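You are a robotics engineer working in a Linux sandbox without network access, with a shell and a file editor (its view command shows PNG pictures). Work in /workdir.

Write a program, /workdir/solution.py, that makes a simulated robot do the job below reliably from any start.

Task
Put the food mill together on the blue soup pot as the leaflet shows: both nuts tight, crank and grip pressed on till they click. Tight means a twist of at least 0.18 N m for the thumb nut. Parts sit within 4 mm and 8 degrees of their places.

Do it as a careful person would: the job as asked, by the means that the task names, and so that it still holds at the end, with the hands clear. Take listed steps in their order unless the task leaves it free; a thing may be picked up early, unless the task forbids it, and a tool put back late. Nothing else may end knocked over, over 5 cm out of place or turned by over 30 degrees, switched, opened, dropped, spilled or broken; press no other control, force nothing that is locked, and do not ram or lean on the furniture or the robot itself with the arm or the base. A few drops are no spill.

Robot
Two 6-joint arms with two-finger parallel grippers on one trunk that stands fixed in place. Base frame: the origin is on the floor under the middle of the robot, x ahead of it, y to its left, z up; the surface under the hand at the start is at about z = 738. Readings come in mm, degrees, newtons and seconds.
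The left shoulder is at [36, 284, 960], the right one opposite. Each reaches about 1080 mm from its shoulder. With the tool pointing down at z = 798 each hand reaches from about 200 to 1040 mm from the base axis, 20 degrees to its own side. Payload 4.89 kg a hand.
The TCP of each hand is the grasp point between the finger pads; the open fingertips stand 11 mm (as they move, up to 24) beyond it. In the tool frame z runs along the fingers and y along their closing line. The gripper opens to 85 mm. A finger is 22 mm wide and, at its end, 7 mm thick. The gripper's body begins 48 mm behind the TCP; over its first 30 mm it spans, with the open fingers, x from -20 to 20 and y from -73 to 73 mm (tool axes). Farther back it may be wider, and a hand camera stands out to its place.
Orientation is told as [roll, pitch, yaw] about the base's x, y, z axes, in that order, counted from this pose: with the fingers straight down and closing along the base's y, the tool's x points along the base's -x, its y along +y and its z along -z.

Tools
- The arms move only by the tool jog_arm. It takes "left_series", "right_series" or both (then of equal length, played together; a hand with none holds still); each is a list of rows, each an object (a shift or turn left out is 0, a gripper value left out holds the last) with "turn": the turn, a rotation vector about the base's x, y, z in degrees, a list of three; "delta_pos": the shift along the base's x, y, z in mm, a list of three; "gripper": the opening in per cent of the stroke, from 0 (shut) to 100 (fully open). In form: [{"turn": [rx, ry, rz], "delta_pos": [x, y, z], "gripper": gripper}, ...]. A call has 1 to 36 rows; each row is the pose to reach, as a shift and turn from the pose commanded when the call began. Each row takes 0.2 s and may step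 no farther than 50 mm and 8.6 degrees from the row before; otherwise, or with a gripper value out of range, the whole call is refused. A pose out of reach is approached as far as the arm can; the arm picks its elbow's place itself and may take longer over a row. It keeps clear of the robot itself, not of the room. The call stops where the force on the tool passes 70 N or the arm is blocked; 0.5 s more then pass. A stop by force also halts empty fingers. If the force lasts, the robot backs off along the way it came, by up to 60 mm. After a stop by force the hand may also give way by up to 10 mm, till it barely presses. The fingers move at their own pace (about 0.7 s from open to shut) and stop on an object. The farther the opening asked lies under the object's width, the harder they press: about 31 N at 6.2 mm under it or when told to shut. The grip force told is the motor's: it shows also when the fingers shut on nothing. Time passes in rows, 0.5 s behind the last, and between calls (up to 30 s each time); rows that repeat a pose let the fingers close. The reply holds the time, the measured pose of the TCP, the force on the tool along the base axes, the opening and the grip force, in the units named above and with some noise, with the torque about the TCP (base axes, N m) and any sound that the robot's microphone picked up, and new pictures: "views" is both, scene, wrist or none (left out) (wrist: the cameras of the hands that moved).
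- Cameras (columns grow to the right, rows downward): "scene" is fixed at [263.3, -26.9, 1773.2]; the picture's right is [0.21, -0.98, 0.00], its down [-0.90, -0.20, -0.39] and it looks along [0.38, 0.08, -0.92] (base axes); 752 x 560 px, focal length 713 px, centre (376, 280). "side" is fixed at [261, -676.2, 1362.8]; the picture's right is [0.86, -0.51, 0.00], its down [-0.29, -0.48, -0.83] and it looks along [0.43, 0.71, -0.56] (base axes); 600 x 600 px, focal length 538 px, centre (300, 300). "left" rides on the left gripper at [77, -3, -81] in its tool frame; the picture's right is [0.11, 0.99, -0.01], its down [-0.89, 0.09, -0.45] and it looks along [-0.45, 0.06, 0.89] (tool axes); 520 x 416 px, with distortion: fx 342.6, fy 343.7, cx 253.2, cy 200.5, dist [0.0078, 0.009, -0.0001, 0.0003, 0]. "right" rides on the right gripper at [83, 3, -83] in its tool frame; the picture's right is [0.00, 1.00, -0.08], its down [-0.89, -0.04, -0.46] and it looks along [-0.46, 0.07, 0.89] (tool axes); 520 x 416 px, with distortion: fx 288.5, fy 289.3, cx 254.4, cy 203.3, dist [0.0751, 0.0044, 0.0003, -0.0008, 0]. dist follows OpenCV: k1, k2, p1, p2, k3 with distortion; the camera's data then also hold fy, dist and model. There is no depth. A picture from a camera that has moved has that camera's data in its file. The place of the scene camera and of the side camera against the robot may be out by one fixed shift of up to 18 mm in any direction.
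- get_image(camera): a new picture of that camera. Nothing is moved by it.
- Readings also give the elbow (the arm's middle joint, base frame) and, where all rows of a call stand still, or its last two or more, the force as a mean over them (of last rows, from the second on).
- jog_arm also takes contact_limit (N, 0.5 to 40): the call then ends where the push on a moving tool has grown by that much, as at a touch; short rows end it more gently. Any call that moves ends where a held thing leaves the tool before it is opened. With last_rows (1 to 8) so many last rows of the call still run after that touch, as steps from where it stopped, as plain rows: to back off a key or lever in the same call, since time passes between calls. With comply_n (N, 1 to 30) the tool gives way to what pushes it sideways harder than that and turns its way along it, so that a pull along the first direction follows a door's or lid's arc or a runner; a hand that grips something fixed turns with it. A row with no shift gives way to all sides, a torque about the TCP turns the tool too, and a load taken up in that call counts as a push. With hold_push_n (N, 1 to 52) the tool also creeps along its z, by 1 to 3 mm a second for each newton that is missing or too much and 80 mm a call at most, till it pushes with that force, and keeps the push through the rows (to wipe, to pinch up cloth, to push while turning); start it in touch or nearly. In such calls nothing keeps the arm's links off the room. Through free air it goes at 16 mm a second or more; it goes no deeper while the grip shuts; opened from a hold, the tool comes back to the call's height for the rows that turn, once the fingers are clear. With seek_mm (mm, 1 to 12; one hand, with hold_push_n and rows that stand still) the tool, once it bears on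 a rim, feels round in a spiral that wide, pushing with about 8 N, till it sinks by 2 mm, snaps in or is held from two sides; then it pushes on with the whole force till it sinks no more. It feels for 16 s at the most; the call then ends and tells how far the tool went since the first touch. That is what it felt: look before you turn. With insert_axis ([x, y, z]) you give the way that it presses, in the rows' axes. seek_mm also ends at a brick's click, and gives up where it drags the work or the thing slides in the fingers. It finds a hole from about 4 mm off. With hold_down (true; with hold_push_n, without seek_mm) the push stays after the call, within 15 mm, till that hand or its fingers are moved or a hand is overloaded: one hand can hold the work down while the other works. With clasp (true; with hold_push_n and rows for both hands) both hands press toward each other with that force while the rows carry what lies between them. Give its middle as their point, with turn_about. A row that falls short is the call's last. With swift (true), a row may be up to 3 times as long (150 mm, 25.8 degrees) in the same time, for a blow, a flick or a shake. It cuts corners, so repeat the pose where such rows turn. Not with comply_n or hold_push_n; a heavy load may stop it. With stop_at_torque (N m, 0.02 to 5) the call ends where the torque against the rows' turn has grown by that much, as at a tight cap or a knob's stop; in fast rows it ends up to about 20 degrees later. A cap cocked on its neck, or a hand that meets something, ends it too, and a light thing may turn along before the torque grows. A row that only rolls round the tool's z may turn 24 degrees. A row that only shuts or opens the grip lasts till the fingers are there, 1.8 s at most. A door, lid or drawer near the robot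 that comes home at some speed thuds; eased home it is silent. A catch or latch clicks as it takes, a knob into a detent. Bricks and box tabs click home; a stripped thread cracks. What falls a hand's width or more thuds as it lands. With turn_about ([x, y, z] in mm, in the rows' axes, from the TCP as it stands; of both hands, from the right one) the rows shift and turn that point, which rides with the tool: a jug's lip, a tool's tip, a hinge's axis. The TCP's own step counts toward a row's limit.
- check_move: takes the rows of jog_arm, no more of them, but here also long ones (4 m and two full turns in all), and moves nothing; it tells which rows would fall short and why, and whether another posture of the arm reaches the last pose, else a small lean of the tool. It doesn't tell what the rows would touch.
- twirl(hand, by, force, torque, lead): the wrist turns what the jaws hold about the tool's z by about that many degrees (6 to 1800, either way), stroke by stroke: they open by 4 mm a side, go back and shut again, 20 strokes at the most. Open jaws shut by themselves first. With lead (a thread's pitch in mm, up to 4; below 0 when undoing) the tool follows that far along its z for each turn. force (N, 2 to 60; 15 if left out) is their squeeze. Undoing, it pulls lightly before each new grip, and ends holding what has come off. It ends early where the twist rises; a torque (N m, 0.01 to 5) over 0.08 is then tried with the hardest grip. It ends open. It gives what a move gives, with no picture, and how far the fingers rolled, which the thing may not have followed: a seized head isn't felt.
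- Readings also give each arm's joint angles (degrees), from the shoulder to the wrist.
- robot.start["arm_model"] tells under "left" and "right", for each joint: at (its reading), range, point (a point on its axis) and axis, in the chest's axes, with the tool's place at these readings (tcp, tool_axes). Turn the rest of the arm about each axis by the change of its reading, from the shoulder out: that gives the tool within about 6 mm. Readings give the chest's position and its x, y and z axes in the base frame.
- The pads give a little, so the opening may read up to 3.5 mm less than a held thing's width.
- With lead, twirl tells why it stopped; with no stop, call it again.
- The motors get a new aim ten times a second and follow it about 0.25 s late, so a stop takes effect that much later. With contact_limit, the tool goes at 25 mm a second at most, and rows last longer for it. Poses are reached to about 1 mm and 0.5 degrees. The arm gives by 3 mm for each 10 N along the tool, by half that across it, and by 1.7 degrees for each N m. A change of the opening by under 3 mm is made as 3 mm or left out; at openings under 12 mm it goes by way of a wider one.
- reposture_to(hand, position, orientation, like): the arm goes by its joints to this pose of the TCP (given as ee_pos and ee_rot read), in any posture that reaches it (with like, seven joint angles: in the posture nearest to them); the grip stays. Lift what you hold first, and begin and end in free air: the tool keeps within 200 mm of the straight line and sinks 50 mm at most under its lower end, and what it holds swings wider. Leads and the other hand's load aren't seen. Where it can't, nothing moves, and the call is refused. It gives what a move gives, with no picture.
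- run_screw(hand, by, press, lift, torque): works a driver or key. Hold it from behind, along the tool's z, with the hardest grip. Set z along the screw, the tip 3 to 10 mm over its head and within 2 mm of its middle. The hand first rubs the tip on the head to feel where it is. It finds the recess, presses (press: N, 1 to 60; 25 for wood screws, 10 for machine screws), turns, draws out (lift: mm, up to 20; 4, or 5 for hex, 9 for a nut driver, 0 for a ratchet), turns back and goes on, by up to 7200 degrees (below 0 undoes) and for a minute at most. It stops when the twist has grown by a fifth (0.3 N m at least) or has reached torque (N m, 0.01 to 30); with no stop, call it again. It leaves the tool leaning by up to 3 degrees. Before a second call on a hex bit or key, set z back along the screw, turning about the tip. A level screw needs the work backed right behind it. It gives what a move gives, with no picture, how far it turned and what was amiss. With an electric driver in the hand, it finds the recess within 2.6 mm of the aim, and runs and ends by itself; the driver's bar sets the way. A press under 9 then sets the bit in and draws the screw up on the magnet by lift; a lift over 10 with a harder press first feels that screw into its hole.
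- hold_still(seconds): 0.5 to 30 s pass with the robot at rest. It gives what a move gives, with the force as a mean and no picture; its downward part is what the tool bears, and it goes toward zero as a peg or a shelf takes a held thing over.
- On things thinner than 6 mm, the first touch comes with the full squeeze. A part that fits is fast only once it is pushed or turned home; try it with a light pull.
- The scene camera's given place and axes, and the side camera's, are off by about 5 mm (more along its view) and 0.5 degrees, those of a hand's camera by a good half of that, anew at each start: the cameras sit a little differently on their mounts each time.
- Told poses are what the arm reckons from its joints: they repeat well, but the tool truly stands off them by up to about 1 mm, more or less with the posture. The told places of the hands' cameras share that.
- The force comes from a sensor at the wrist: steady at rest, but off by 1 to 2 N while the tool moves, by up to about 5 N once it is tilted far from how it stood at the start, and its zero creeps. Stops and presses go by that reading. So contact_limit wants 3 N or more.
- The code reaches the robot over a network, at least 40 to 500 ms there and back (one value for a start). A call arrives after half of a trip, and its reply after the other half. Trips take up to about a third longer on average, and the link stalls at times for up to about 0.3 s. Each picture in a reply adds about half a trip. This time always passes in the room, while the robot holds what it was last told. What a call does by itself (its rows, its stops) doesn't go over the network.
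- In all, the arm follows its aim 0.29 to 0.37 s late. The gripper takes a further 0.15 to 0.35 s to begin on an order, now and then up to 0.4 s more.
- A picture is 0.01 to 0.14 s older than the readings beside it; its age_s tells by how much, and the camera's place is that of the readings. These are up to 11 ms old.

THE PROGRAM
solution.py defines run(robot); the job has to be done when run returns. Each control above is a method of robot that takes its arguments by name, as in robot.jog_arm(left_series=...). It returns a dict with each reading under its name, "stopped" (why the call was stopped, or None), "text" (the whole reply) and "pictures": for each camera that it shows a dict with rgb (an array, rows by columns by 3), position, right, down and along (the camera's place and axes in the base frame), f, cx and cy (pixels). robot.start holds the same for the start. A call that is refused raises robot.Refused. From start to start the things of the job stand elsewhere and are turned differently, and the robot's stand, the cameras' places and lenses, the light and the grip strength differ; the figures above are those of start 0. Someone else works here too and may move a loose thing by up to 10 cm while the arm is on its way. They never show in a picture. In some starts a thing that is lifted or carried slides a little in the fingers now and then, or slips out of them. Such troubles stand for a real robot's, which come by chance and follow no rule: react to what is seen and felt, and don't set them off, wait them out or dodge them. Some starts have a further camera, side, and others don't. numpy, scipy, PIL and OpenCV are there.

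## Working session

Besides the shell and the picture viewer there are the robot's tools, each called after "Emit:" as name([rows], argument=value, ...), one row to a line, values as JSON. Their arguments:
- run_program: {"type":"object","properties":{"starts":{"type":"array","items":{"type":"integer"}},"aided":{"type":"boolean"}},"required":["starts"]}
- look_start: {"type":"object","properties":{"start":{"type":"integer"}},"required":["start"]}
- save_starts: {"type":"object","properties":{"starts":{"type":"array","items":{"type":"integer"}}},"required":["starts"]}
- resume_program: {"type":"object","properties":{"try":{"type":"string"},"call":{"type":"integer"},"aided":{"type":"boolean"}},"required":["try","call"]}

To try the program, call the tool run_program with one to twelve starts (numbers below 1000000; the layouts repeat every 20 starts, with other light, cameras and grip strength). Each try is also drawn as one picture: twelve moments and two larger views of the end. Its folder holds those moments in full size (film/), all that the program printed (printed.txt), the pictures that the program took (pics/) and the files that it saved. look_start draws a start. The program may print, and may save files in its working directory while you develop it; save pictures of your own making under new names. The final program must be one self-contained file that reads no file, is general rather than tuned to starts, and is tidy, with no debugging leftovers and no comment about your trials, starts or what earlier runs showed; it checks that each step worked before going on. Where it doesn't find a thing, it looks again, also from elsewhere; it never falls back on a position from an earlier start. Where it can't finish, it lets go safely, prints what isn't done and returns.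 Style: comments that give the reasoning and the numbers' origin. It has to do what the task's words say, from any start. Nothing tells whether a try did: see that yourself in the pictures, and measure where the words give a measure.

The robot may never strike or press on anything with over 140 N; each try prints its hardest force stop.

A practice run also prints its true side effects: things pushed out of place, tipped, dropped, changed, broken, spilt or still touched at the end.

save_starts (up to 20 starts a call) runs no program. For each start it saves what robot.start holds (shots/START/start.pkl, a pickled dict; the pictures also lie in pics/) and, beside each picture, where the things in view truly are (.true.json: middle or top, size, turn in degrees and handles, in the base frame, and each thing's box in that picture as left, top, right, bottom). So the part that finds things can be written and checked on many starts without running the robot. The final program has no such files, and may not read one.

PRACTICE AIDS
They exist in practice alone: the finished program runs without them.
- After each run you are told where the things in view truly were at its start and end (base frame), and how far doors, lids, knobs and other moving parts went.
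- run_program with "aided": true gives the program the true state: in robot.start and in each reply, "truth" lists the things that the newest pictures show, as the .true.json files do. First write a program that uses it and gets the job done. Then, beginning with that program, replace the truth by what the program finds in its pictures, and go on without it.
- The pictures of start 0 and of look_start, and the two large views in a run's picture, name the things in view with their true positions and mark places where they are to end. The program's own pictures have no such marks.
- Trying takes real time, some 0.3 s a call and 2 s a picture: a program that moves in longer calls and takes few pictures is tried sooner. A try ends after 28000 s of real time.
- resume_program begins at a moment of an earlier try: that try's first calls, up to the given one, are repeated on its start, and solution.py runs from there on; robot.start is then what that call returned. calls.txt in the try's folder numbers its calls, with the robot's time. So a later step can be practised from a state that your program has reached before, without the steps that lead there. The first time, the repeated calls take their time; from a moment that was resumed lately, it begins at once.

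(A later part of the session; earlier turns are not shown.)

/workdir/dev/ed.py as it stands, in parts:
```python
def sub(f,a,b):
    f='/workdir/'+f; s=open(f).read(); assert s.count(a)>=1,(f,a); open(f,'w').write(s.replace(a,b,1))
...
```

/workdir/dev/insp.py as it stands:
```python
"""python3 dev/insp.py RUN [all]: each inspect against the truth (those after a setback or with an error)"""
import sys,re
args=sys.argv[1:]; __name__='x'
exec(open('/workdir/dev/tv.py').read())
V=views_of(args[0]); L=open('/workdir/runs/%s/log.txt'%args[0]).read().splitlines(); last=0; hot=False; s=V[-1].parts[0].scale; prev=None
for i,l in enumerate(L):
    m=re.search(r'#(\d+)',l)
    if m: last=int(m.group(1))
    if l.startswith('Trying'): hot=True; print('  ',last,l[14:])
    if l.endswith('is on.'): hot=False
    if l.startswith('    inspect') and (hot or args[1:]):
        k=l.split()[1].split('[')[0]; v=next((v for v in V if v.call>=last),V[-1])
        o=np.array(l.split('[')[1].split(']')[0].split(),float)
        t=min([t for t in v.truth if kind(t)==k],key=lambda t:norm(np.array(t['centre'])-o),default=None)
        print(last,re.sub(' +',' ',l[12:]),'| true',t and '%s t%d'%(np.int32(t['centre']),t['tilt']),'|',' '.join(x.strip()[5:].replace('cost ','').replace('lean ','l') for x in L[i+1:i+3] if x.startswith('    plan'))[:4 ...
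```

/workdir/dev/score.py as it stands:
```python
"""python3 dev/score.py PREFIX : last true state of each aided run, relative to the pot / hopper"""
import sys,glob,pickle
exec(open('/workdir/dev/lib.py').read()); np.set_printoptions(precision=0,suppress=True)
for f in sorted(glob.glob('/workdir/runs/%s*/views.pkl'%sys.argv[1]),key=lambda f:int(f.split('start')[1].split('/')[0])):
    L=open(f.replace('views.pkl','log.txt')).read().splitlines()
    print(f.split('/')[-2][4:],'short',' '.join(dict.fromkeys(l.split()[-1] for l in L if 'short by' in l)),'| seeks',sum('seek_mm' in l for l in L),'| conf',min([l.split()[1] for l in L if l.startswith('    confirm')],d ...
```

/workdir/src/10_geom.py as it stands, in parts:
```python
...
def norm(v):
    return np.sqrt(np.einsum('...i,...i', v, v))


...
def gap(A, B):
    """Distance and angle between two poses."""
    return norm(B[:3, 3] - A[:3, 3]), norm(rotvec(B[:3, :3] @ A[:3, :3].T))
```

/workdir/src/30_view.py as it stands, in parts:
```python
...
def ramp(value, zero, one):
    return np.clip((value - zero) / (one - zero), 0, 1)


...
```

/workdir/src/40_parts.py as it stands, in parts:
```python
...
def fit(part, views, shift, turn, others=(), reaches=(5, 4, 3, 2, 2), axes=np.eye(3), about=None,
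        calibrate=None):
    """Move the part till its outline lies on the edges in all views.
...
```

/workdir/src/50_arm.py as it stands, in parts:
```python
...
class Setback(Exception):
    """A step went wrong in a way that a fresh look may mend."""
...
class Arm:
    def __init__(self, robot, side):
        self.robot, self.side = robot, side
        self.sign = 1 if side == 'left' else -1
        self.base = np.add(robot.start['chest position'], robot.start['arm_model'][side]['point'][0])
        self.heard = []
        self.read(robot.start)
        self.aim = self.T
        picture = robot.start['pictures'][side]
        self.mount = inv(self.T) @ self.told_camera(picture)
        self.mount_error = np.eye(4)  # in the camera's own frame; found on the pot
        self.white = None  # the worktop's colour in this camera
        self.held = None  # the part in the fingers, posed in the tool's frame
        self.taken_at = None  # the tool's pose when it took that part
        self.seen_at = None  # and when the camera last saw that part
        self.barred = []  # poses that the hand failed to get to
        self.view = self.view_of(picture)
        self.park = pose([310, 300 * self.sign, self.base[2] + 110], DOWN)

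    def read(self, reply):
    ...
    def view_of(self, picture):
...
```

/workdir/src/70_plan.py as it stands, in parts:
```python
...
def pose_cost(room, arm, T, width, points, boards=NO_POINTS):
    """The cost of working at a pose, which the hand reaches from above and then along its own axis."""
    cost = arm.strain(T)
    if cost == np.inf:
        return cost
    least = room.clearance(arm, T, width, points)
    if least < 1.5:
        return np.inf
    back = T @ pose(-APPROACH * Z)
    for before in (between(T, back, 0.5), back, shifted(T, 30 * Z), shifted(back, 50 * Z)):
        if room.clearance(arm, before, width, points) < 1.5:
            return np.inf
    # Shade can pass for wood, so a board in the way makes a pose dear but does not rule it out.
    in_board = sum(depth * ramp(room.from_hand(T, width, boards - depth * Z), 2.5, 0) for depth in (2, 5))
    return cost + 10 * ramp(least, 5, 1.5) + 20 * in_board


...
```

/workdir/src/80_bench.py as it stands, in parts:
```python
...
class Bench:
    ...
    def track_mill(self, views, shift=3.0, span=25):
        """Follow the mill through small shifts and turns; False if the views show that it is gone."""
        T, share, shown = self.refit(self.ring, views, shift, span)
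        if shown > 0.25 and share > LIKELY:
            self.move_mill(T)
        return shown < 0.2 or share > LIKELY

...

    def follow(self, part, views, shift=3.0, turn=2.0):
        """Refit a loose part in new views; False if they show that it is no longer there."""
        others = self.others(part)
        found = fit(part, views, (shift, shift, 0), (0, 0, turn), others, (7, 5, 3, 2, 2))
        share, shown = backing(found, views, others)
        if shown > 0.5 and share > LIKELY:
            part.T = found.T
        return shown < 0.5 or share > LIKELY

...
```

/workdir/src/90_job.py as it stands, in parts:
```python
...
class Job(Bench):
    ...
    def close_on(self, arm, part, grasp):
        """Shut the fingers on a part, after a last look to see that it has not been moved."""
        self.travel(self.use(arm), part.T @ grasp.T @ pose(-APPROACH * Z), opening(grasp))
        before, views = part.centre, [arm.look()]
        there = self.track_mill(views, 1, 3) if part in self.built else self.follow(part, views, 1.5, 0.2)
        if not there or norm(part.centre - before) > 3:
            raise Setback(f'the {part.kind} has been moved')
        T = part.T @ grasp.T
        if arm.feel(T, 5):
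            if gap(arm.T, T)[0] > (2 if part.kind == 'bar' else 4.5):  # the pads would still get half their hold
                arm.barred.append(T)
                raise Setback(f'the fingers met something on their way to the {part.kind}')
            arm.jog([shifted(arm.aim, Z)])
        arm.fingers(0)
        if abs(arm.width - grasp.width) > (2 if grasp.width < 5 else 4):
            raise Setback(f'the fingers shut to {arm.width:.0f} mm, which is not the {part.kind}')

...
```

Emit:
run_program(starts=[120,121,122,123,124,126,128,129,130,131,132,139], aided=true)

```text
start 120: the program ran to its end; ended at 1284 s after 478 calls; force stops 0; side effects: none; picture: runs/022_start120/film.png
truly, at the start (base frame, mm): blue soup pot middle [696.0, 70.0, 773.0], turned -76.0 degrees; mill hopper middle [782.0, 299.0, 784.0], turned -59.0 degrees; sieve disc middle [761.0, -155.0, 758.0], turned 48.0 degrees; mill paddle middle [817.0, -295.0, 788.0], turned -127.0 degrees; mill spring middle [604.0, 324.0, 761.0], turned 63.0 degrees; bridge bar middle [648.0, -174.0, 753.0], turned 99.0 degrees; thumb nut middle [681.0, -345.0, 747.0], turned 98.0 degrees; thumb nut middle [726.0, -263.0, 755.0], turned -77.0 degrees; mill crank middle [549.0, -176.0, 760.0], turned 7.0 degrees; red crank grip middle [662.0, 420.0, 761.0], turned 169.0 degrees; beech board middle [737.0, 300.0, 743.0], turned -103.0 degrees; cherry board middle [688.0, -208.0, 743.0], turned -94.0 degrees; food mill leaflet middle [974.0, 5.0, 861.0], turned -94.0 degrees
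truly, at the end (base frame, mm): blue soup pot middle [697.0, 70.0, 773.0], turned -74.0 degrees; mill hopper middle [667.0, 61.0, 817.0], turned -76.0 degrees; sieve disc middle [696.0, 70.0, 793.0], turned 68.0 degrees; mill paddle middle [696.0, 70.0, 826.0], turned -71.0 degrees; mill spring middle [697.0, 71.0, 823.0], turned 51.0 degrees; bridge bar middle [695.0, 69.0, 841.0], turned 104.0 degrees; thumb nut middle [717.0, -14.0, 852.0], turned -175.0 degrees; thumb nut middle [675.0, 151.0, 852.0], turned 1.0 degrees; mill crank middle [703.0, 46.0, 866.0], turned -74.0 degrees; red crank grip middle [710.0, 20.0, 882.0], turned 153.0 degrees
SUM done 9 calls 478 pics 121 cpu 76

start 121: the program ran to its end; ended at 1414 s after 538 calls; force stops 0; side effects: none; picture: runs/022_start121/film.png
truly, at the start (base frame, mm): blue soup pot middle [805.0, 35.0, 786.0], turned -153.0 degrees; mill hopper middle [863.0, 388.0, 796.0], turned 110.0 degrees; sieve disc middle [947.0, -153.0, 767.0], turned 151.0 degrees; mill paddle middle [1054.0, -338.0, 791.0], turned 44.0 degrees; mill spring middle [713.0, 381.0, 771.0], turned -103.0 degrees; bridge bar middle [835.0, -324.0, 762.0], turned 91.0 degrees; thumb nut middle [917.0, -385.0, 755.0], turned -150.0 degrees; thumb nut middle [757.0, -377.0, 755.0], turned 70.0 degrees; mill crank middle [797.0, -169.0, 769.0], turned -42.0 degrees; red crank grip middle [783.0, 229.0, 770.0], turned -23.0 degrees; beech board middle [857.0, 274.0, 752.0], turned -81.0 degrees; cherry board middle [878.0, -210.0, 752.0], turned -91.0 degrees
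truly, at the end (base frame, mm): blue soup pot middle [803.0, 33.0, 786.0], turned -154.0 degrees; mill hopper middle [817.0, 4.0, 833.0], turned 26.0 degrees; sieve disc middle [802.0, 32.0, 807.0], turned 143.0 degrees; mill paddle middle [801.0, 32.0, 843.0], turned 26.0 degrees; mill spring middle [802.0, 32.0, 840.0], turned -122.0 degrees; bridge bar middle [803.0, 32.0, 859.0], turned -153.0 degrees; thumb nut middle [719.0, -8.0, 872.0], turned 125.0 degrees; thumb nut middle [886.0, 74.0, 872.0], turned 28.0 degrees; mill crank middle [826.0, 44.0, 887.0], turned 27.0 degrees; red crank grip middle [852.0, 58.0, 904.0], turned 58.0 degrees
SUM done 9 calls 538 pics 136 cpu 100

start 122: the program ran to its end; ended at 1421 s after 490 calls; force stops 0; side effects: none; picture: runs/022_start122/film.png
truly, at the start (base frame, mm): blue soup pot middle [687.0, 89.0, 788.0], turned -167.0 degrees; mill hopper middle [673.0, 458.0, 799.0], turned 35.0 degrees; sieve disc middle [711.0, -64.0, 769.0], turned -137.0 degrees; mill paddle middle [792.0, -234.0, 803.0], turned -176.0 degrees; mill spring middle [505.0, 342.0, 773.0], turned 115.0 degrees; bridge bar middle [614.0, -150.0, 764.0], turned -83.0 degrees; thumb nut middle [517.0, -84.0, 766.0], turned 41.0 degrees; thumb nut middle [497.0, -136.0, 766.0], turned 98.0 degrees; mill crank middle [529.0, -326.0, 762.0], turned 155.0 degrees; red crank grip middle [762.0, 281.0, 772.0], turned 164.0 degrees; beech board middle [637.0, 366.0, 754.0], turned -81.0 degrees; cherry board middle [644.0, -143.0, 754.0], turned -86.0 degrees
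truly, at the end (base frame, mm): blue soup pot middle [690.0, 92.0, 788.0], turned -170.0 degrees; mill hopper middle [684.0, 126.0, 837.0], turned -171.0 degrees; sieve disc middle [690.0, 93.0, 810.0], turned -164.0 degrees; mill paddle middle [691.0, 93.0, 847.0], turned -164.0 degrees; bridge bar middle [690.0, 94.0, 864.0], turned -170.0 degrees; thumb nut middle [783.0, 108.0, 877.0], turned -31.0 degrees; thumb nut middle [595.0, 79.0, 877.0], turned -32.0 degrees; mill crank middle [664.0, 87.0, 892.0], turned -168.0 degrees; red crank grip middle [634.0, 81.0, 909.0], turned 159.0 degrees
SUM done 9 calls 490 pics 124 cpu 73

start 123: the program ran to its end; ended at 1345 s after 504 calls; force stops 0; side effects: none; picture: runs/022_start123/film.png
truly, at the start (base frame, mm): blue soup pot middle [791.0, 25.0, 779.0], turned -106.0 degrees; mill hopper middle [837.0, 359.0, 789.0], turned 163.0 degrees; sieve disc middle [834.0, -174.0, 762.0], turned 15.0 degrees; mill paddle middle [896.0, -372.0, 789.0], turned -117.0 degrees; mill spring middle [652.0, 374.0, 765.0], turned 70.0 degrees; bridge bar middle [718.0, -241.0, 757.0], turned -80.0 degrees; thumb nut middle [657.0, -379.0, 750.0], turned 79.0 degrees; thumb nut middle [672.0, -337.0, 760.0], turned -153.0 degrees; mill crank middle [631.0, -187.0, 764.0], turned -60.0 degrees; red crank grip middle [630.0, 239.0, 765.0], turned -152.0 degrees; cherry board middle [748.0, -220.0, 748.0], turned -88.0 degrees; beech board middle [772.0, 303.0, 748.0], turned -102.0 degrees
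truly, at the end (base frame, mm): blue soup pot middle [791.0, 25.0, 779.0], turned -105.0 degrees; mill hopper middle [820.0, 17.0, 824.0], turned 76.0 degrees; sieve disc middle [792.0, 24.0, 799.0], turned 39.0 degrees; mill paddle middle [792.0, 24.0, 833.0], turned -100.0 degrees; mill spring middle [792.0, 25.0, 830.0], turned 57.0 degrees; bridge bar middle [792.0, 26.0, 848.0], turned 75.0 degrees; thumb nut middle [769.0, -60.0, 860.0], turned 90.0 degrees; thumb nut middle [813.0, 109.0, 860.0], turned -75.0 degrees; mill crank middle [798.0, 50.0, 874.0], turned 76.0 degrees; red crank grip middle [805.0, 76.0, 890.0], turned -164.0 degrees
SUM done 9 calls 504 pics 126 cpu 83

start 124: the program ran to its end; ended at 1217 s after 495 calls; force stops 0; side effects: none; picture: runs/022_start124/film.png
truly, at the start (base frame, mm): blue soup pot middle [638.0, -14.0, 769.0], turned -143.0 degrees; mill hopper middle [683.0, -286.0, 780.0], turned 11.0 degrees; sieve disc middle [787.0, 289.0, 753.0], turned 75.0 degrees; mill paddle middle [778.0, 123.0, 784.0], turned 2.0 degrees; mill spring middle [575.0, -315.0, 756.0], turned -39.0 degrees; bridge bar middle [712.0, 252.0, 748.0], turned 92.0 degrees; thumb nut middle [648.0, 229.0, 750.0], turned 61.0 degrees; thumb nut middle [520.0, -295.0, 740.0], turned 153.0 degrees; mill crank middle [647.0, 297.0, 755.0], turned 50.0 degrees; red crank grip middle [544.0, 172.0, 745.0], turned 126.0 degrees; cherry board middle [719.0, 232.0, 738.0], turned -90.0 degrees; beech board middle [688.0, -335.0, 738.0], turned -85.0 degrees
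truly, at the end (base frame, mm): blue soup pot middle [638.0, -13.0, 769.0], turned -143.0 degrees; mill hopper middle [657.0, -37.0, 813.0], turned 38.0 degrees; sieve disc middle [638.0, -12.0, 789.0], turned 53.0 degrees; mill paddle middle [638.0, -12.0, 823.0], turned 40.0 degrees; mill spring middle [637.0, -12.0, 820.0], turned -28.0 degrees; bridge bar middle [638.0, -13.0, 838.0], turned -143.0 degrees; thumb nut middle [707.0, 41.0, 850.0], turned -84.0 degrees; thumb nut middle [569.0, -66.0, 850.0], turned -22.0 degrees; mill crank middle [658.0, 3.0, 864.0], turned 36.0 degrees; red crank grip middle [681.0, 19.0, 880.0], turned 159.0 degrees
SUM done 9 calls 495 pics 124 cpu 71

start 126: the program ran to its end; ended at 1324 s after 494 calls; force stops 0; side effects: none; picture: runs/022_start126/film.png
truly, at the start (base frame, mm): blue soup pot middle [612.0, 69.0, 770.0], turned -178.0 degrees; mill hopper middle [794.0, -165.0, 782.0], turned 177.0 degrees; sieve disc middle [808.0, 378.0, 754.0], turned -106.0 degrees; mill paddle middle [595.0, 491.0, 786.0], turned 106.0 degrees; mill spring middle [594.0, -148.0, 757.0], turned 174.0 degrees; bridge bar middle [709.0, 478.0, 748.0], turned -129.0 degrees; thumb nut middle [694.0, 347.0, 751.0], turned 39.0 degrees; thumb nut middle [686.0, -331.0, 751.0], turned -3.0 degrees; mill crank middle [611.0, -272.0, 756.0], turned 15.0 degrees; red crank grip middle [513.0, 355.0, 746.0], turned -65.0 degrees; cherry board middle [693.0, 374.0, 738.0], turned 89.0 degrees; beech board middle [718.0, -228.0, 738.0], turned -103.0 degrees
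truly, at the end (base frame, mm): blue soup pot middle [613.0, 69.0, 770.0], turned -178.0 degrees; mill hopper middle [615.0, 101.0, 817.0], turned 179.0 degrees; sieve disc middle [614.0, 70.0, 792.0], turned -149.0 degrees; mill paddle middle [615.0, 70.0, 827.0], turned 0.0 degrees; mill spring middle [616.0, 71.0, 824.0], turned -167.0 degrees; bridge bar middle [614.0, 69.0, 843.0], turned 179.0 degrees; thumb nut middle [523.0, 71.0, 855.0], turned -20.0 degrees; thumb nut middle [706.0, 67.0, 855.0], turned -64.0 degrees; mill crank middle [589.0, 73.0, 870.0], turned 175.0 degrees; red crank grip middle [513.0, 355.0, 746.0], turned -65.0 degrees
Trying again: the grip has been moved.
Trying again: the grip has been moved.
Trying again: the grip has been moved.
Trying again: the grip has been moved.
Trying again: the grip has been moved.
Giving up: the grip has been moved. Not done: grip, setting the mill true on the pot.
SUM done 8 calls 494 pics 134 cpu 80

start 128: the program ran to its end; ended at 1210 s after 487 calls; force stops 0; side effects: none; picture: runs/022_start128/film.png
truly, at the start (base frame, mm): blue soup pot middle [724.0, -82.0, 769.0], turned -105.0 degrees; mill hopper middle [786.0, 194.0, 780.0], turned -66.0 degrees; sieve disc middle [807.0, -286.0, 753.0], turned -150.0 degrees; mill paddle middle [808.0, -464.0, 783.0], turned -136.0 degrees; mill spring middle [587.0, 178.0, 756.0], turned 64.0 degrees; bridge bar middle [670.0, -343.0, 747.0], turned -28.0 degrees; thumb nut middle [624.0, -403.0, 750.0], turned 42.0 degrees; thumb nut middle [558.0, -420.0, 750.0], turned 40.0 degrees; mill crank middle [703.0, -482.0, 745.0], turned -12.0 degrees; red crank grip middle [621.0, 211.0, 755.0], turned 100.0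 degrees; cherry board middle [706.0, -327.0, 738.0], turned -99.0 degrees; beech board middle [746.0, 211.0, 738.0], turned -107.0 degrees
truly, at the end (base frame, mm): blue soup pot middle [724.0, -82.0, 769.0], turned -105.0 degrees; mill hopper middle [694.0, -74.0, 814.0], turned -106.0 degrees; sieve disc middle [724.0, -81.0, 790.0], turned -127.0 degrees; mill paddle middle [724.0, -80.0, 823.0], turned -105.0 degrees; mill spring middle [725.0, -81.0, 820.0], turned 26.0 degrees; bridge bar middle [724.0, -81.0, 838.0], turned 74.0 degrees; thumb nut middle [747.0, 2.0, 850.0], turned -58.0 degrees; thumb nut middle [700.0, -166.0, 850.0], turned -51.0 degrees; mill crank middle [718.0, -105.0, 864.0], turned -103.0 degrees; red crank grip middle [712.0, -132.0, 880.0], turned 75.0 degrees
SUM done 9 calls 487 pics 124 cpu 72

start 129: the program ran to its end; ended at 1370 s after 483 calls; force stops 0; side effects: none; picture: runs/022_start129/film.png
truly, at the start (base frame, mm): blue soup pot middle [674.0, -8.0, 776.0], turned 14.0 degrees; mill hopper middle [752.0, 278.0, 787.0], turned 136.0 degrees; sieve disc middle [713.0, -192.0, 758.0], turned -89.0 degrees; mill paddle middle [790.0, -346.0, 791.0], turned -14.0 degrees; mill spring middle [580.0, 323.0, 761.0], turned -76.0 degrees; bridge bar middle [611.0, -248.0, 753.0], turned -68.0 degrees; thumb nut middle [575.0, -301.0, 755.0], turned -55.0 degrees; thumb nut middle [552.0, -358.0, 755.0], turned 94.0 degrees; mill crank middle [532.0, -171.0, 760.0], turned -68.0 degrees; red crank grip middle [559.0, 200.0, 761.0], turned -133.0 degrees; cherry board middle [646.0, -238.0, 743.0], turned -87.0 degrees; beech board middle [721.0, 269.0, 743.0], turned -99.0 degrees
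truly, at the end (base frame, mm): blue soup pot middle [674.0, -8.0, 776.0], turned 14.0 degrees; mill hopper middle [665.0, 22.0, 824.0], turned -165.0 degrees; sieve disc middle [674.0, -9.0, 798.0], turned -68.0 degrees; mill paddle middle [675.0, -9.0, 834.0], turned 16.0 degrees; mill spring middle [675.0, -9.0, 830.0], turned -92.0 degrees; bridge bar middle [674.0, -9.0, 850.0], turned 15.0 degrees; thumb nut middle [763.0, 15.0, 862.0], turned -77.0 degrees; thumb nut middle [584.0, -34.0, 862.0], turned 88.0 degrees; mill crank middle [649.0, -17.0, 877.0], turned -165.0 degrees; red crank grip middle [620.0, -24.0, 894.0], turned 164.0 degrees
SUM done 9 calls 483 pics 124 cpu 87

start 130: the program ran to its end; ended at 1443 s after 501 calls; force stops 0; side effects: none; picture: runs/022_start130/film.png
truly, at the start (base frame, mm): blue soup pot middle [790.0, -69.0, 783.0], turned -162.0 degrees; mill hopper middle [735.0, 175.0, 795.0], turned -54.0 degrees; sieve disc middle [769.0, -220.0, 768.0], turned -146.0 degrees; mill paddle middle [810.0, -360.0, 799.0], turned 93.0 degrees; mill spring middle [619.0, 168.0, 771.0], turned -65.0 degrees; bridge bar middle [668.0, -352.0, 762.0], turned -90.0 degrees; thumb nut middle [742.0, -487.0, 754.0], turned 31.0 degrees; thumb nut middle [539.0, -474.0, 754.0], turned -180.0 degrees; mill crank middle [580.0, -262.0, 770.0], turned 105.0 degrees; red crank grip middle [626.0, 117.0, 770.0], turned -123.0 degrees; beech board middle [742.0, 185.0, 752.0], turned -82.0 degrees; cherry board middle [702.0, -299.0, 752.0], turned -85.0 degrees; food mill leaflet middle [998.0, -104.0, 879.0], turned -97.0 degrees
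truly, at the end (base frame, mm): blue soup pot middle [783.0, -68.0, 783.0], turned -160.0 degrees; mill hopper middle [772.0, -39.0, 828.0], turned -160.0 degrees; sieve disc middle [784.0, -67.0, 804.0], turned -161.0 degrees; mill paddle middle [784.0, -68.0, 838.0], turned -163.0 degrees; mill spring middle [784.0, -68.0, 835.0], turned -64.0 degrees; bridge bar middle [783.0, -68.0, 853.0], turned 20.0 degrees; thumb nut middle [865.0, -38.0, 865.0], turned -83.0 degrees; thumb nut middle [700.0, -98.0, 865.0], turned 65.0 degrees; mill crank middle [759.0, -75.0, 879.0], turned -163.0 degrees; red crank grip middle [732.0, -84.0, 895.0], turned -104.0 degrees
Trying again: the nut has slipped out of the fingers.
SUM done 9 calls 501 pics 129 cpu 75

start 131: the program ran to its end; ended at 1486 s after 512 calls; force stops 0; side effects: none; picture: runs/022_start131/film.png
truly, at the start (base frame, mm): blue soup pot middle [774.0, 77.0, 776.0], turned 164.0 degrees; mill hopper middle [859.0, 358.0, 787.0], turned -138.0 degrees; sieve disc middle [862.0, -86.0, 758.0], turned -93.0 degrees; mill paddle middle [905.0, -290.0, 791.0], turned -97.0 degrees; mill spring middle [693.0, 333.0, 761.0], turned -119.0 degrees; bridge bar middle [799.0, -208.0, 752.0], turned -160.0 degrees; thumb nut middle [760.0, -310.0, 755.0], turned 49.0 degrees; thumb nut middle [631.0, -249.0, 750.0], turned -92.0 degrees; mill crank middle [658.0, -140.0, 760.0], turned 117.0 degrees; red crank grip middle [676.0, 470.0, 751.0], turned 172.0 degrees; cherry board middle [775.0, -178.0, 742.0], turned -85.0 degrees
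truly, at the end (base frame, mm): blue soup pot middle [774.0, 76.0, 776.0], turned 164.0 degrees; mill hopper middle [782.0, 108.0, 825.0], turned 165.0 degrees; sieve disc middle [775.0, 76.0, 799.0], turned -71.0 degrees; mill paddle middle [775.0, 76.0, 835.0], turned -17.0 degrees; mill spring middle [774.0, 77.0, 832.0], turned -132.0 degrees; bridge bar middle [774.0, 77.0, 851.0], turned 166.0 degrees; thumb nut middle [866.0, 53.0, 864.0], turned -19.0 degrees; thumb nut middle [682.0, 100.0, 864.0], turned -176.0 degrees; mill crank middle [748.0, 85.0, 880.0], turned 163.0 degrees; red crank grip middle [719.0, 94.0, 897.0], turned 141.0 degrees
SUM done 9 calls 512 pics 133 cpu 69

start 132: the program ran to its end; ended at 1323 s after 495 calls; force stops 0; side effects: none; picture: runs/022_start132/film.png
truly, at the start (base frame, mm): blue soup pot middle [728.0, 79.0, 774.0], turned -177.0 degrees; mill hopper middle [675.0, 340.0, 785.0], turned 108.0 degrees; sieve disc middle [728.0, -128.0, 757.0], turned 90.0 degrees; mill paddle middle [608.0, -120.0, 789.0], turned -131.0 degrees; mill spring middle [526.0, 292.0, 760.0], turned 112.0 degrees; bridge bar middle [648.0, -331.0, 751.0], turned 97.0 degrees; thumb nut middle [592.0, -344.0, 744.0], turned -171.0 degrees; thumb nut middle [538.0, -221.0, 754.0], turned 10.0 degrees; mill crank middle [782.0, -236.0, 759.0], turned 160.0 degrees; red crank grip middle [540.0, 357.0, 760.0], turned -108.0 degrees; cherry board middle [648.0, -196.0, 742.0], turned -91.0 degrees; beech board middle [669.0, 328.0, 742.0], turned -92.0 degrees
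truly, at the end (base frame, mm): blue soup pot middle [728.0, 79.0, 774.0], turned -176.0 degrees; mill hopper middle [725.0, 109.0, 820.0], turned -177.0 degrees; sieve disc middle [728.0, 77.0, 795.0], turned 107.0 degrees; mill paddle middle [728.0, 77.0, 830.0], turned -174.0 degrees; bridge bar middle [727.0, 78.0, 846.0], turned -177.0 degrees; thumb nut middle [818.0, 82.0, 858.0], turned -160.0 degrees; thumb nut middle [636.0, 73.0, 858.0], turned -134.0 degrees; mill crank middle [701.0, 75.0, 873.0], turned -176.0 degrees; red crank grip middle [672.0, 73.0, 889.0], turned 41.0 degrees
SUM done 9 calls 495 pics 129 cpu 75

start 139: the program ran to its end; ended at 1344 s after 486 calls; force stops 0; side effects: none; picture: runs/022_start139/film.png
truly, at the start (base frame, mm): blue soup pot middle [805.0, 43.0, 772.0], turned -4.0 degrees; mill hopper middle [789.0, 282.0, 783.0], turned -58.0 degrees; sieve disc middle [853.0, -133.0, 756.0], turned 116.0 degrees; mill paddle middle [884.0, -369.0, 782.0], turned -40.0 degrees; mill spring middle [601.0, 228.0, 759.0], turned -4.0 degrees; bridge bar middle [631.0, -264.0, 750.0], turned 127.0 degrees; thumb nut middle [877.0, -248.0, 753.0], turned -121.0 degrees; thumb nut middle [631.0, -366.0, 753.0], turned 144.0 degrees; mill crank middle [699.0, -151.0, 758.0], turned 160.0 degrees; red crank grip middle [610.0, 345.0, 758.0], turned -106.0 degrees; beech board middle [732.0, 298.0, 741.0], turned -76.0 degrees; cherry board middle [760.0, -228.0, 741.0], turned -81.0 degrees
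truly, at the end (base frame, mm): blue soup pot middle [745.0, 28.0, 772.0], turned -4.0 degrees; mill hopper middle [747.0, 60.0, 818.0], turned 176.0 degrees; sieve disc middle [746.0, 29.0, 793.0], turned 134.0 degrees; mill paddle middle [747.0, 29.0, 827.0], turned 0.0 degrees; mill spring middle [746.0, 28.0, 824.0], turned -25.0 degrees; bridge bar middle [745.0, 30.0, 843.0], turned 176.0 degrees; thumb nut middle [833.0, 23.0, 855.0], turned 124.0 degrees; thumb nut middle [657.0, 35.0, 855.0], turned 44.0 degrees; mill crank middle [720.0, 30.0, 869.0], turned 177.0 degrees; red crank grip middle [692.0, 31.0, 885.0], turned 60.0 degrees
Trying again: the pot has been moved.
SUM done 9 calls 486 pics 124 cpu 73
```

```bash
cd /workdir && grep -n "PLACE" runs/022_start126/log.txt | tail -7; awk '/PLACE.*grip/{c++} c>=1&&c<=2' runs/022_start126/log.txt | cut -c1-200 | head -60; grep -h pierced runs/022*/log.txt; python3 dev/score.py 022; grep -h "twist of" runs/022*/log.txt | awk '{printf $7" "}'
```

```text
244:PLACE #341 t=936 cpu=58 crank
281:PLACE #392 t=1054 cpu=61 grip
296:PLACE #409 t=0 cpu=64 grip
311:PLACE #426 t=0 cpu=67 grip
326:PLACE #443 t=0 cpu=70 grip
341:PLACE #460 t=0 cpu=73 grip
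356:PLACE #477 t=0 cpu=77 grip
PLACE #392 t=1054 cpu=61 grip
LOCATE #392 t=1054 cpu=61 grip[524.6 368.6 737.2] y-175.4 t78.7
    refit #394 hopper [614.4  68.9] 178.8 d [0. 0.] 0.0 0.00/0.00
      #396 jog_arm {'contact_limit': 7} ->   pos [539.0, 356.6, 797.2] F [0.0, 0.3, 1.2] w 85.2 
      #399 jog_arm {'contact_limit': 7} ->   pos [531.2, 380.3, 795.0] F [-0.2, -0.9, 1.0] w 85.2 
    inspect grip[526.4 369.3 743. ] y-178.8 t77.6 0.62
    plan left cost 23 lean 40
TAKE #400 t=0 cpu=64 left grip[526.4 369.3 743. ] y-178.8 t77.6
      #402 jog_arm {'contact_limit': 7} ->   pos [480.9, 321.9, 798.3] F [0.0, 1.8, 1.1] w 39.2 
    follow #403 grip True d [-2.6 -2.2  0. ] [-0. -0. -0.] 0.93/1.00
Trying again: the grip has been moved.
CLEAR_HANDS #403 t=0 cpu=64
      #405 jog_arm {'contact_limit': 10} ->   pos [472.5, 312.9, 814.0] F [-0.3, 1.8, 1.0] w 47.2 
LOOK_AT_MILL #407 t=1096 cpu=64
    refit #409 hopper [614.5  68.9] 178.7 d [0.1 0. ] -0.0 0.82/0.68
PLACE #409 t=0 cpu=64 grip
LOCATE #409 t=0 cpu=64 grip[523.8 367.1 743. ] y-178.8 t77.6
    refit #411 hopper [614.5  68.9] 178.7 d [0. 0.] 0.0 0.00/0.00
      #413 jog_arm {'contact_limit': 7} ->   pos [538.0, 356.4, 802.5] F [-0.4, 0.4, 0.9] w 85.2 
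      #416 jog_arm {'contact_limit': 7} ->   pos [530.6, 379.4, 801.2] F [0.6, 0.0, 1.4] w 85.2 
    inspect grip[526.2 369.5 743.1] y175.6 t78.2 0.72
    plan left cost 24 lean 40
TAKE #417 t=0 cpu=67 left grip[526.2 369.5 743.1] y175.6 t78.2
      #419 jog_arm {'contact_limit': 7} ->   pos [479.8, 321.1, 797.8] F [-0.2, 1.8, 1.8] w 39.6 
    follow #420 grip True d [-2.4 -2.3  0. ] [-0. -0. -0.] 0.96/1.00
Trying again: the grip has been moved.
CLEAR_HANDS #420 t=0 cpu=67
      #422 jog_arm {'contact_limit': 10} ->   pos [470.9, 312.5, 813.6] F [0.2, 2.4, 1.1] w 47.6 
LOOK_AT_MILL #424 t=1140 cpu=67
    refit #426 hopper [614.5  68.9] 178.8 d [ 0.  -0.1] 0.1 0.83/0.68
    pierced True 0.98
    pierced True 0.98
    pierced True 0.98
    pierced True 0.98
    pierced True 0.98
    pierced True 0.98
    pierced True 0.98
    pierced True 0.98
    pierced True 0.98
    pierced True 0.98
    pierced True 0.98
    pierced True 0.98
start120 short  | seeks 0 | conf 0.78/2.00 | 3.4/4.3 0.5/1.2
start121 short  | seeks 1 | conf 0.68/1.67 | 2.0/5.4 0.4/0.2
start122 short  | seeks 2 | conf 0.68/2.00 | 2.5/1.8 1.3/1.8
start123 short  | seeks 0 | conf 0.73/1.94 | 2.6/6.9 0.3/0.8
start124 short  | seeks 0 | conf 0.78/1.96 | 2.6/5.8 1.7/0.3 0.7/0.3
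start126 short  | seeks 1 | conf 0.76/2.00 | 
start128 short  | seeks 1 | conf 0.75/2.00 | 3.0/1.4 2.0/4.1 0.4/0.4
start129 short  | seeks 0 | conf 0.74/1.81 | 1.9/4.1 2.9/0.4 0.2/0.5
start130 short  | seeks 1 | conf 0.76/1.95 | 1.9/3.1 0.3/0.3
start131 short  | seeks 1 | conf 0.75/2.00 | 2.2/6.6 0.3/1.1
start132 short  | seeks 0 | conf 0.68/1.99 | 4.4/4.2 1.3/0.6
start139 short  | seeks 1 | conf 0.75/2.00 | 1.2/6.8 0.8/0.9
0.27 0.28 0.29 0.26 0.30 0.32 0.28 0.27 0.30 0.29 0.34 0.30 0.28 0.26 0.26 0.39 0.32 0.31 0.27 0.28 0.27 0.27 0.27 0.30 
```

```bash
cd /workdir && cat dev/tv.py; python3 dev/insp.py 022_start126 all | tail -12; python3 dev/tv.py 022_start126 410 421 grip
```

```text
"""python3 dev/tv.py RUN FROM TO kinds... : truth and belief per look; draws the views to /tmp/v.png"""
import sys,pickle
exec(open('/workdir/dev/lib.py').read()); np.set_printoptions(precision=1,suppress=True)
def views_of(run):
    d=pickle.load(open('/workdir/runs/%s/views.pkl'%run,'rb')); out=[]
    last=d['views'][-1]['state']['arms']
    for v in d['views']:
        a=v['state']['arms'][v['side']=='right']; l=last[v['side']=='right']
        arm=type('A',(),dict(mount_error=l['mount_error'],white=l['white'],side=v['side']))
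        im=cv2.imdecode(v['png'],-1); w=View(im[...,:3].copy(),im[...,3].copy(),v['K'],v['told'],arm)
        w.call,w.truth,w.tool,w.state,w.width=v['call'],v['truth'],v['tool'],v['state'],v['width']
        w.parts=[Part(*p) for p in v['state']['built']+v['state']['loose']]
        w.held=a['held'] and Part(a['held'][0],v['tool']@a['held'][1],a['held'][2])
        out.append(w)
    return out
if __name__=='__main__':
    V=[v for v in views_of(sys.argv[1]) if int(sys.argv[2])<=v.call<=int(sys.argv[3])]; ims=[]
    for v in V:
        if sys.argv[4:]: print(v.call,v.arm.side[0],v.tool[:3,3].round(),*['%s%s y%d t%d'%(kind(t),np.int32(t['centre']),t['yaw'],t['tilt']) for t in v.truth if kind(t) in sys.argv[4:]])
        im=draw(v,v.parts+([v.held] if v.held else []),1).copy(); cv2.putText(im,str(v.call),(5,20),0,.7,(255,255,0),2); ims.append(im)
    ims=ims[:9]; c=min(3,len(ims)) if len(ims)!=4 else 2; ims+=[ims[0]*0]*(-len(ims)%c)
    cv2.imwrite('/tmp/v.png',np.vstack([np.hstack(ims[i:i+c]) for i in range(0,len(ims),c)])[...,::-1])
349 crank[ 585. -278.8 743.7] y15.4 t0.0 0.71 | true [ 611 -272  756] t0 | right 5 l0
399 grip[526.4 369.3 743. ] y-178.8 t77.6 0.62 | true [513 355 746] t81 | left 23 l40
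   403 the grip has been moved.
416 grip[526.2 369.5 743.1] y175.6 t78.2 0.72 | true [513 355 746] t81 | left 24 l40
   420 the grip has been moved.
433 grip[526.6 369.3 743.1] y174.6 t78.2 0.71 | true [513 355 746] t81 | left 24 l40
   437 the grip has been moved.
450 grip[526.4 369.5 743. ] y-176.6 t77.5 0.67 | true [513 355 746] t81 | left 23 l40
   454 the grip has been moved.
467 grip[526.1 369.4 743. ] y-178.7 t77.8 0.71 | true [513 355 746] t81 | left 23 l40
   471 the grip has been moved.
484 grip[526.3 369.3 743. ] y-94.0 t77.7 0.75 | true [513 355 746] t81 | left 23 l40
411 l [497. 364. 940.] grip[513 355 746] y-65 t81
414 l [538. 356. 802.] grip[513 355 746] y-65 t81
417 l [531. 379. 801.] grip[513 355 746] y-65 t81
420 l [480. 321. 798.] grip[513 355 746] y-65 t81
```

View /tmp/v.png

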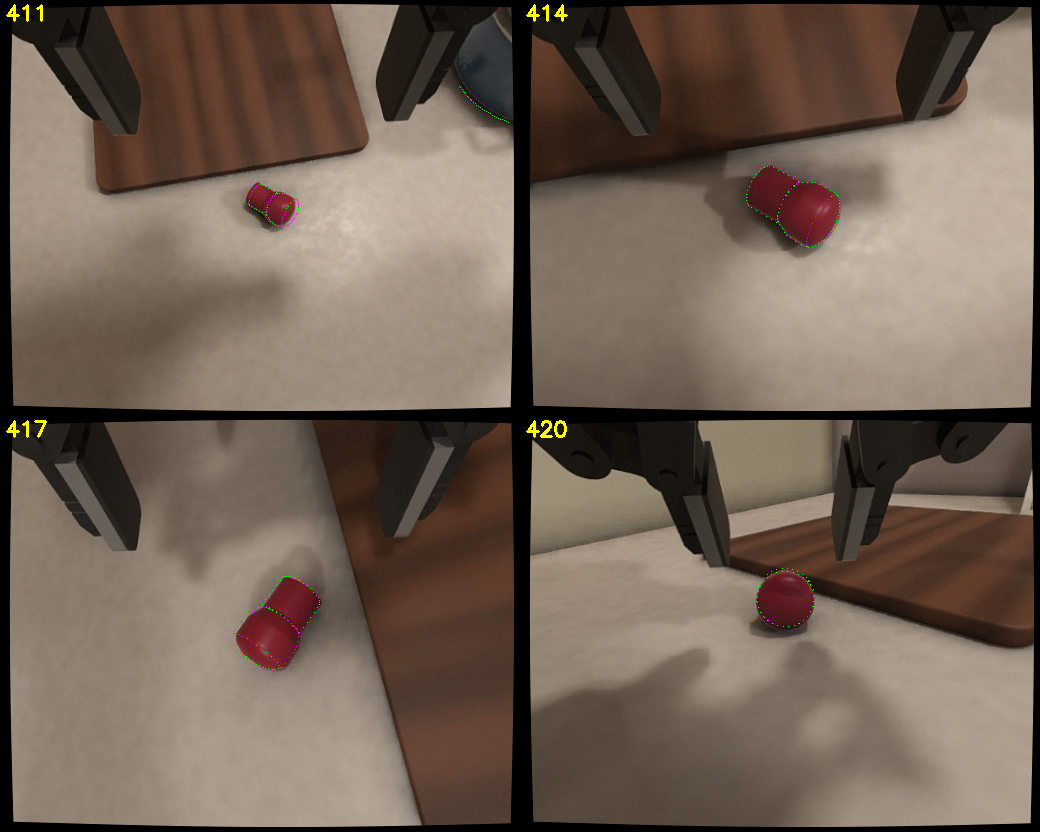

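```bash
cd /workdir && cat > /tmp/e.py <<'EOF'
exec(open('/workdir/dev/ed.py').read())
sub('src/80_bench.py','''    def follow(self, part, views, shift=3.0, turn=2.0):
        """Refit a loose part in new views; False if they show that it is no longer there."""
        others = self.others(part)
        found = fit(part, views, (shift, shift, 0), (0, 0, turn), others, (7, 5, 3, 2, 2))
''','''    def follow(self, part, views, shift=3.0, turn=2.0, rise=0.0):
        """Refit a loose part in new views; False if they show that it is no longer there."""
        others = self.others(part)
        found = fit(part, views, (shift, shift, rise), (0, 0, turn), others, (7, 5, 3, 2, 2))
''')
sub('src/90_job.py','''        there = self.track_mill(views, 1, 3) if part in self.built else self.follow(part, views, 1.5, 0.2)
        if not there or norm(part.centre - before) > 3:
            raise Setback(f'the {part.kind} has been moved')
        T = part.T @ grasp.T
''','''        # Its height is left a little free: seen at a slant, an error there would feign a shift.
        there = self.track_mill(views, 1, 3) if part in self.built else self.follow(part, views, 1.5, 0.2, 0.7)
        T = part.T @ grasp.T
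        arm.tried.append(T)
        if not there or norm(part.centre - before) > 4:
            raise Setback(f'the {part.kind} has been moved')
''')
sub('src/50_arm.py','''        self.view = self.view_of(picture)
        self.park''','''        self.tried = []  # poses at which it has gone for a part; a second try is better made another way
        self.view = self.view_of(picture)
        self.park''')
sub('src/70_plan.py','''    return cost + 10 * ramp(least, 5, 1.5) + 20 * in_board
''','''    tries = sum(np.less(gap(T, B), (15, 15)).all() for B in arm.tried)
    return cost + 10 * ramp(least, 5, 1.5) + 20 * in_board + 5 * tries ** 2
''')
EOF
python3 /tmp/e.py && python3 build.py dev/debug.py; cat dev/resume.py; cat /tmp/go.py; python3 dev/resume.py 022_start126 392 /tmp/go.py ov
```

```text
long [1575]
2039 lines
"""python3 dev/resume.py RUN STATECALL script.py : solution.py that restores the job's state and runs script's go(job)."""
import sys,pickle,base64,zlib
sys.path.insert(0,'/workdir'); from build import source
d=pickle.load(open('/workdir/runs/%s/views.pkl'%sys.argv[1],'rb')); n=int(sys.argv[2])
st=d['states'].get(n) or [v for v in d['views'] if v['call']==n][0]['state']
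start={k:v for k,v in d['start'].items() if k!='pictures'}; start['pictures']={k:dict(v,rgb=None) for k,v in d['start']['pictures'].items() if k in('left','right')}
ov=[dict(v,state=None) for v in d['views'][:8]] if len(sys.argv)>4 else []
blob=base64.b85encode(zlib.compress(pickle.dumps((st,start,ov))))
open('/workdir/solution.py','w').write(source()+open('/workdir/dev/debug.py').read()+'''
def _run(robot):
    import base64,zlib
    st,start,ov=_pickle.loads(zlib.decompress(base64.b85decode(%r)))
    for p in start['pictures'].values(): p['rgb']=np.zeros((416,520,3),np.uint8)
    now=robot.start; robot.start=start; job=Job(robot); job.done=st['done']; job.front=440; job.taken_from=st.get('taken_from')
    job.built=[Part(*a) for a in st['built']]; job.loose=[Part(*a) for a in st['loose']]
    job.room.table,job.room.walls,job.room.points=st['room']; job.room.leaflet=cKDTree(job.room.points)
    for a,s in zip(job.arms,st['arms']):
        a.__dict__.update(s); a.held=s['held'] and Part(*s['held']); a.read(now); a.aim=a.T
    for v in ov:
        im=cv2.imdecode(v['png'],-1); job.overviews.append(View(im[...,:3].copy(),im[...,3].copy(),v['K'],v['told'],job.arms[v['side']=='right']))
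    go(job)
'''%blob+open(sys.argv[3]).read())
def go(job):
    try: job.assemble()
    except Setback as e: print('Giving up',e)
```

Emit:
resume_program(try="022_start126", call=392, aided=true)

```text
start 126: the program ran to its end; ended at 1216 s after 70 calls; force stops 0; side effects: none; picture: runs/023_start126/film.png
truly, at the start (base frame, mm): blue soup pot middle [612.0, 69.0, 770.0], turned -178.0 degrees; mill hopper middle [794.0, -165.0, 782.0], turned 177.0 degrees; sieve disc middle [808.0, 378.0, 754.0], turned -106.0 degrees; mill paddle middle [595.0, 491.0, 786.0], turned 106.0 degrees; mill spring middle [594.0, -148.0, 757.0], turned 174.0 degrees; bridge bar middle [709.0, 478.0, 748.0], turned -129.0 degrees; thumb nut middle [694.0, 347.0, 751.0], turned 39.0 degrees; thumb nut middle [686.0, -331.0, 751.0], turned -3.0 degrees; mill crank middle [611.0, -272.0, 756.0], turned 15.0 degrees; red crank grip middle [513.0, 355.0, 746.0], turned -65.0 degrees; cherry board middle [693.0, 374.0, 738.0], turned 89.0 degrees; beech board middle [718.0, -228.0, 738.0], turned -103.0 degrees
truly, at the end (base frame, mm): blue soup pot middle [613.0, 69.0, 770.0], turned -178.0 degrees; mill hopper middle [611.0, 101.0, 817.0], turned -178.0 degrees; sieve disc middle [614.0, 69.0, 792.0], turned -146.0 degrees; mill paddle middle [613.0, 69.0, 827.0], turned 4.0 degrees; mill spring middle [614.0, 69.0, 824.0], turned -162.0 degrees; bridge bar middle [612.0, 70.0, 843.0], turned -178.0 degrees; thumb nut middle [521.0, 65.0, 855.0], turned -17.0 degrees; thumb nut middle [704.0, 73.0, 855.0], turned -61.0 degrees; mill crank middle [586.0, 70.0, 870.0], turned 179.0 degrees; red crank grip middle [557.0, 70.0, 886.0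], turned -178.0 degrees; food mill leaflet middle [976.0, 148.0, 856.0], turned -84.0 degrees; beech board middle [718.0, -228.0, 738.0], turned -103.0 degrees; cherry board middle [693.0, 374.0, 738.0], turned 89.0 degrees
SUM done 9 calls 70 pics 16 cpu 8
```

```bash
cd /workdir && for d in runs/022*; do echo -n "$d: "; awk '/^PLACE/{k=$NF} /seek_mm/{printf k" "}' $d/log.txt; echo; done; grep -n -B14 -A12 "Trying again" runs/022_start139/log.txt | cut -c1-170; grep -n "DRAW" -A3 runs/022_start139/log.txt | cut -c1-150
```

```text
runs/022_start120: 
runs/022_start121: grip 
runs/022_start122: nut grip 
runs/022_start123: 
runs/022_start124: 
runs/022_start126: crank 
runs/022_start128: grip 
runs/022_start129: 
runs/022_start130: grip 
runs/022_start131: grip 
runs/022_start132: 
runs/022_start139: grip 
8-    search paddle 8 0.74 paddle[ 883.  -360.1  741.3] y140.3 t11.6
9-    search spring 8 0.65 spring[601.1 229.4 746.3] y-112.5 t0.0
10-    search bar 8 0.85 bar[ 631.1 -263.8  745.9] y126.6 t0.1
11-    search nut 8 0.89 nut[ 879.1 -247.6  740.6] y-108.7 t0.0
12-    search crank 8 0.75 crank[ 723.4 -159.7  747. ] y160.2 t0.0
13-    search grip 8 0.65 grip[603.9 325.9 757.4] y11.7 t81.0
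14-    search nut 8 0.83 nut[ 631.1 -365.   745.2] y-23.7 t0.0
15-PLACE #48 t=0 cpu=39 hopper
16-DRAW_NEARER #48 t=0 cpu=39
17-LOOK_AT_MILL #48 t=0 cpu=39
18-    refit #51 pot [805.   43.2] -4.3 d [ 0.1 -0.7] -0.0 0.92/1.00
19-    plan right cost 2 lean 0
20-      #54 jog_arm {'contact_limit': 7} ->   pos [824.8, -25.1, 859.3] F [-0.2, 0.1, 0.3] w 22.6 
21-    refit #55 pot [806.3  43. ] -1.8 d [ 1.3 -0.1] 2.5 0.06/0.59
22:Trying again: the pot has been moved.
23-CLEAR_HANDS #55 t=0 cpu=39
24-      #57 jog_arm {'contact_limit': 10} ->   pos [824.8, -25.2, 878.9] F [-0.1, -0.4, -0.6] w 30.3 
25-LOOK_AT_MILL #59 t=145 cpu=39
26-    refit #62 pot [808.3  37.6] 0.7 d [ 3.3 -5.5] 5.0 0.11/1.00
27-SPOT_MILL #62 t=0 cpu=40
28-    search pot 1 0.83 pot[743.8  28.7 737.7] y175.3 t0.2
29-    refit #62 pot [743.8  28.3] -4.7 d [ 0.  -0.5] -0.4 0.91/0.99
30-PLACE #62 t=0 cpu=41 hopper
31-DRAW_NEARER #62 t=0 cpu=41
32-LOCATE #62 t=0 cpu=41 hopper[814.8 298.6 747. ] y-57.5 t0.1
33-    refit #64 pot [744.1  27.8] -4.5 d [ 0.3 -0.4] 0.2 0.69/0.34
34-    inspect hopper[815.4 298.7 745.3] y-57.5 t0.3 0.79
16:DRAW_NEARER #48 t=0 cpu=39
17-LOOK_AT_MILL #48 t=0 cpu=39
18-    refit #51 pot [805.   43.2] -4.3 d [ 0.1 -0.7] -0.0 0.92/1.00
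19-    plan right cost 2 lean 0
--
31:DRAW_NEARER #62 t=0 cpu=41
32-LOCATE #62 t=0 cpu=41 hopper[814.8 298.6 747. ] y-57.5 t0.1
33-    refit #64 pot [744.1  27.8] -4.5 d [ 0.3 -0.4] 0.2 0.69/0.34
34-    inspect hopper[815.4 298.7 745.3] y-57.5 t0.3 0.79
--
178:DRAW_NEARER #231 t=0 cpu=57
179-LOCATE #231 t=0 cpu=57 nut[ 631.3 -365.2  745.2] y-23.7 t0.0
180-    refit #233 hopper [744.   28.7] 175.1 d [0. 0.] 0.0 0.00/0.00
181-      #235 jog_arm {'contact_limit': 7} ->   pos [641.2, -339.3, 810.3] F [0.8, 0.0, 0.2] w 85.1 
--
221:DRAW_NEARER #296 t=774 cpu=59
222-LOCATE #296 t=774 cpu=59 nut[ 876.8 -246.8  740.6] y-108.7 t0.0
223-    refit #299 hopper [746.   27.6] 174.4 d [0. 0.] 0.0 0.00/0.00
224-      #301 jog_arm {'contact_limit': 7} ->   pos [883.4, -221.3, 805.6] F [0.9, -0.9, 0.1] w 84.7 
```

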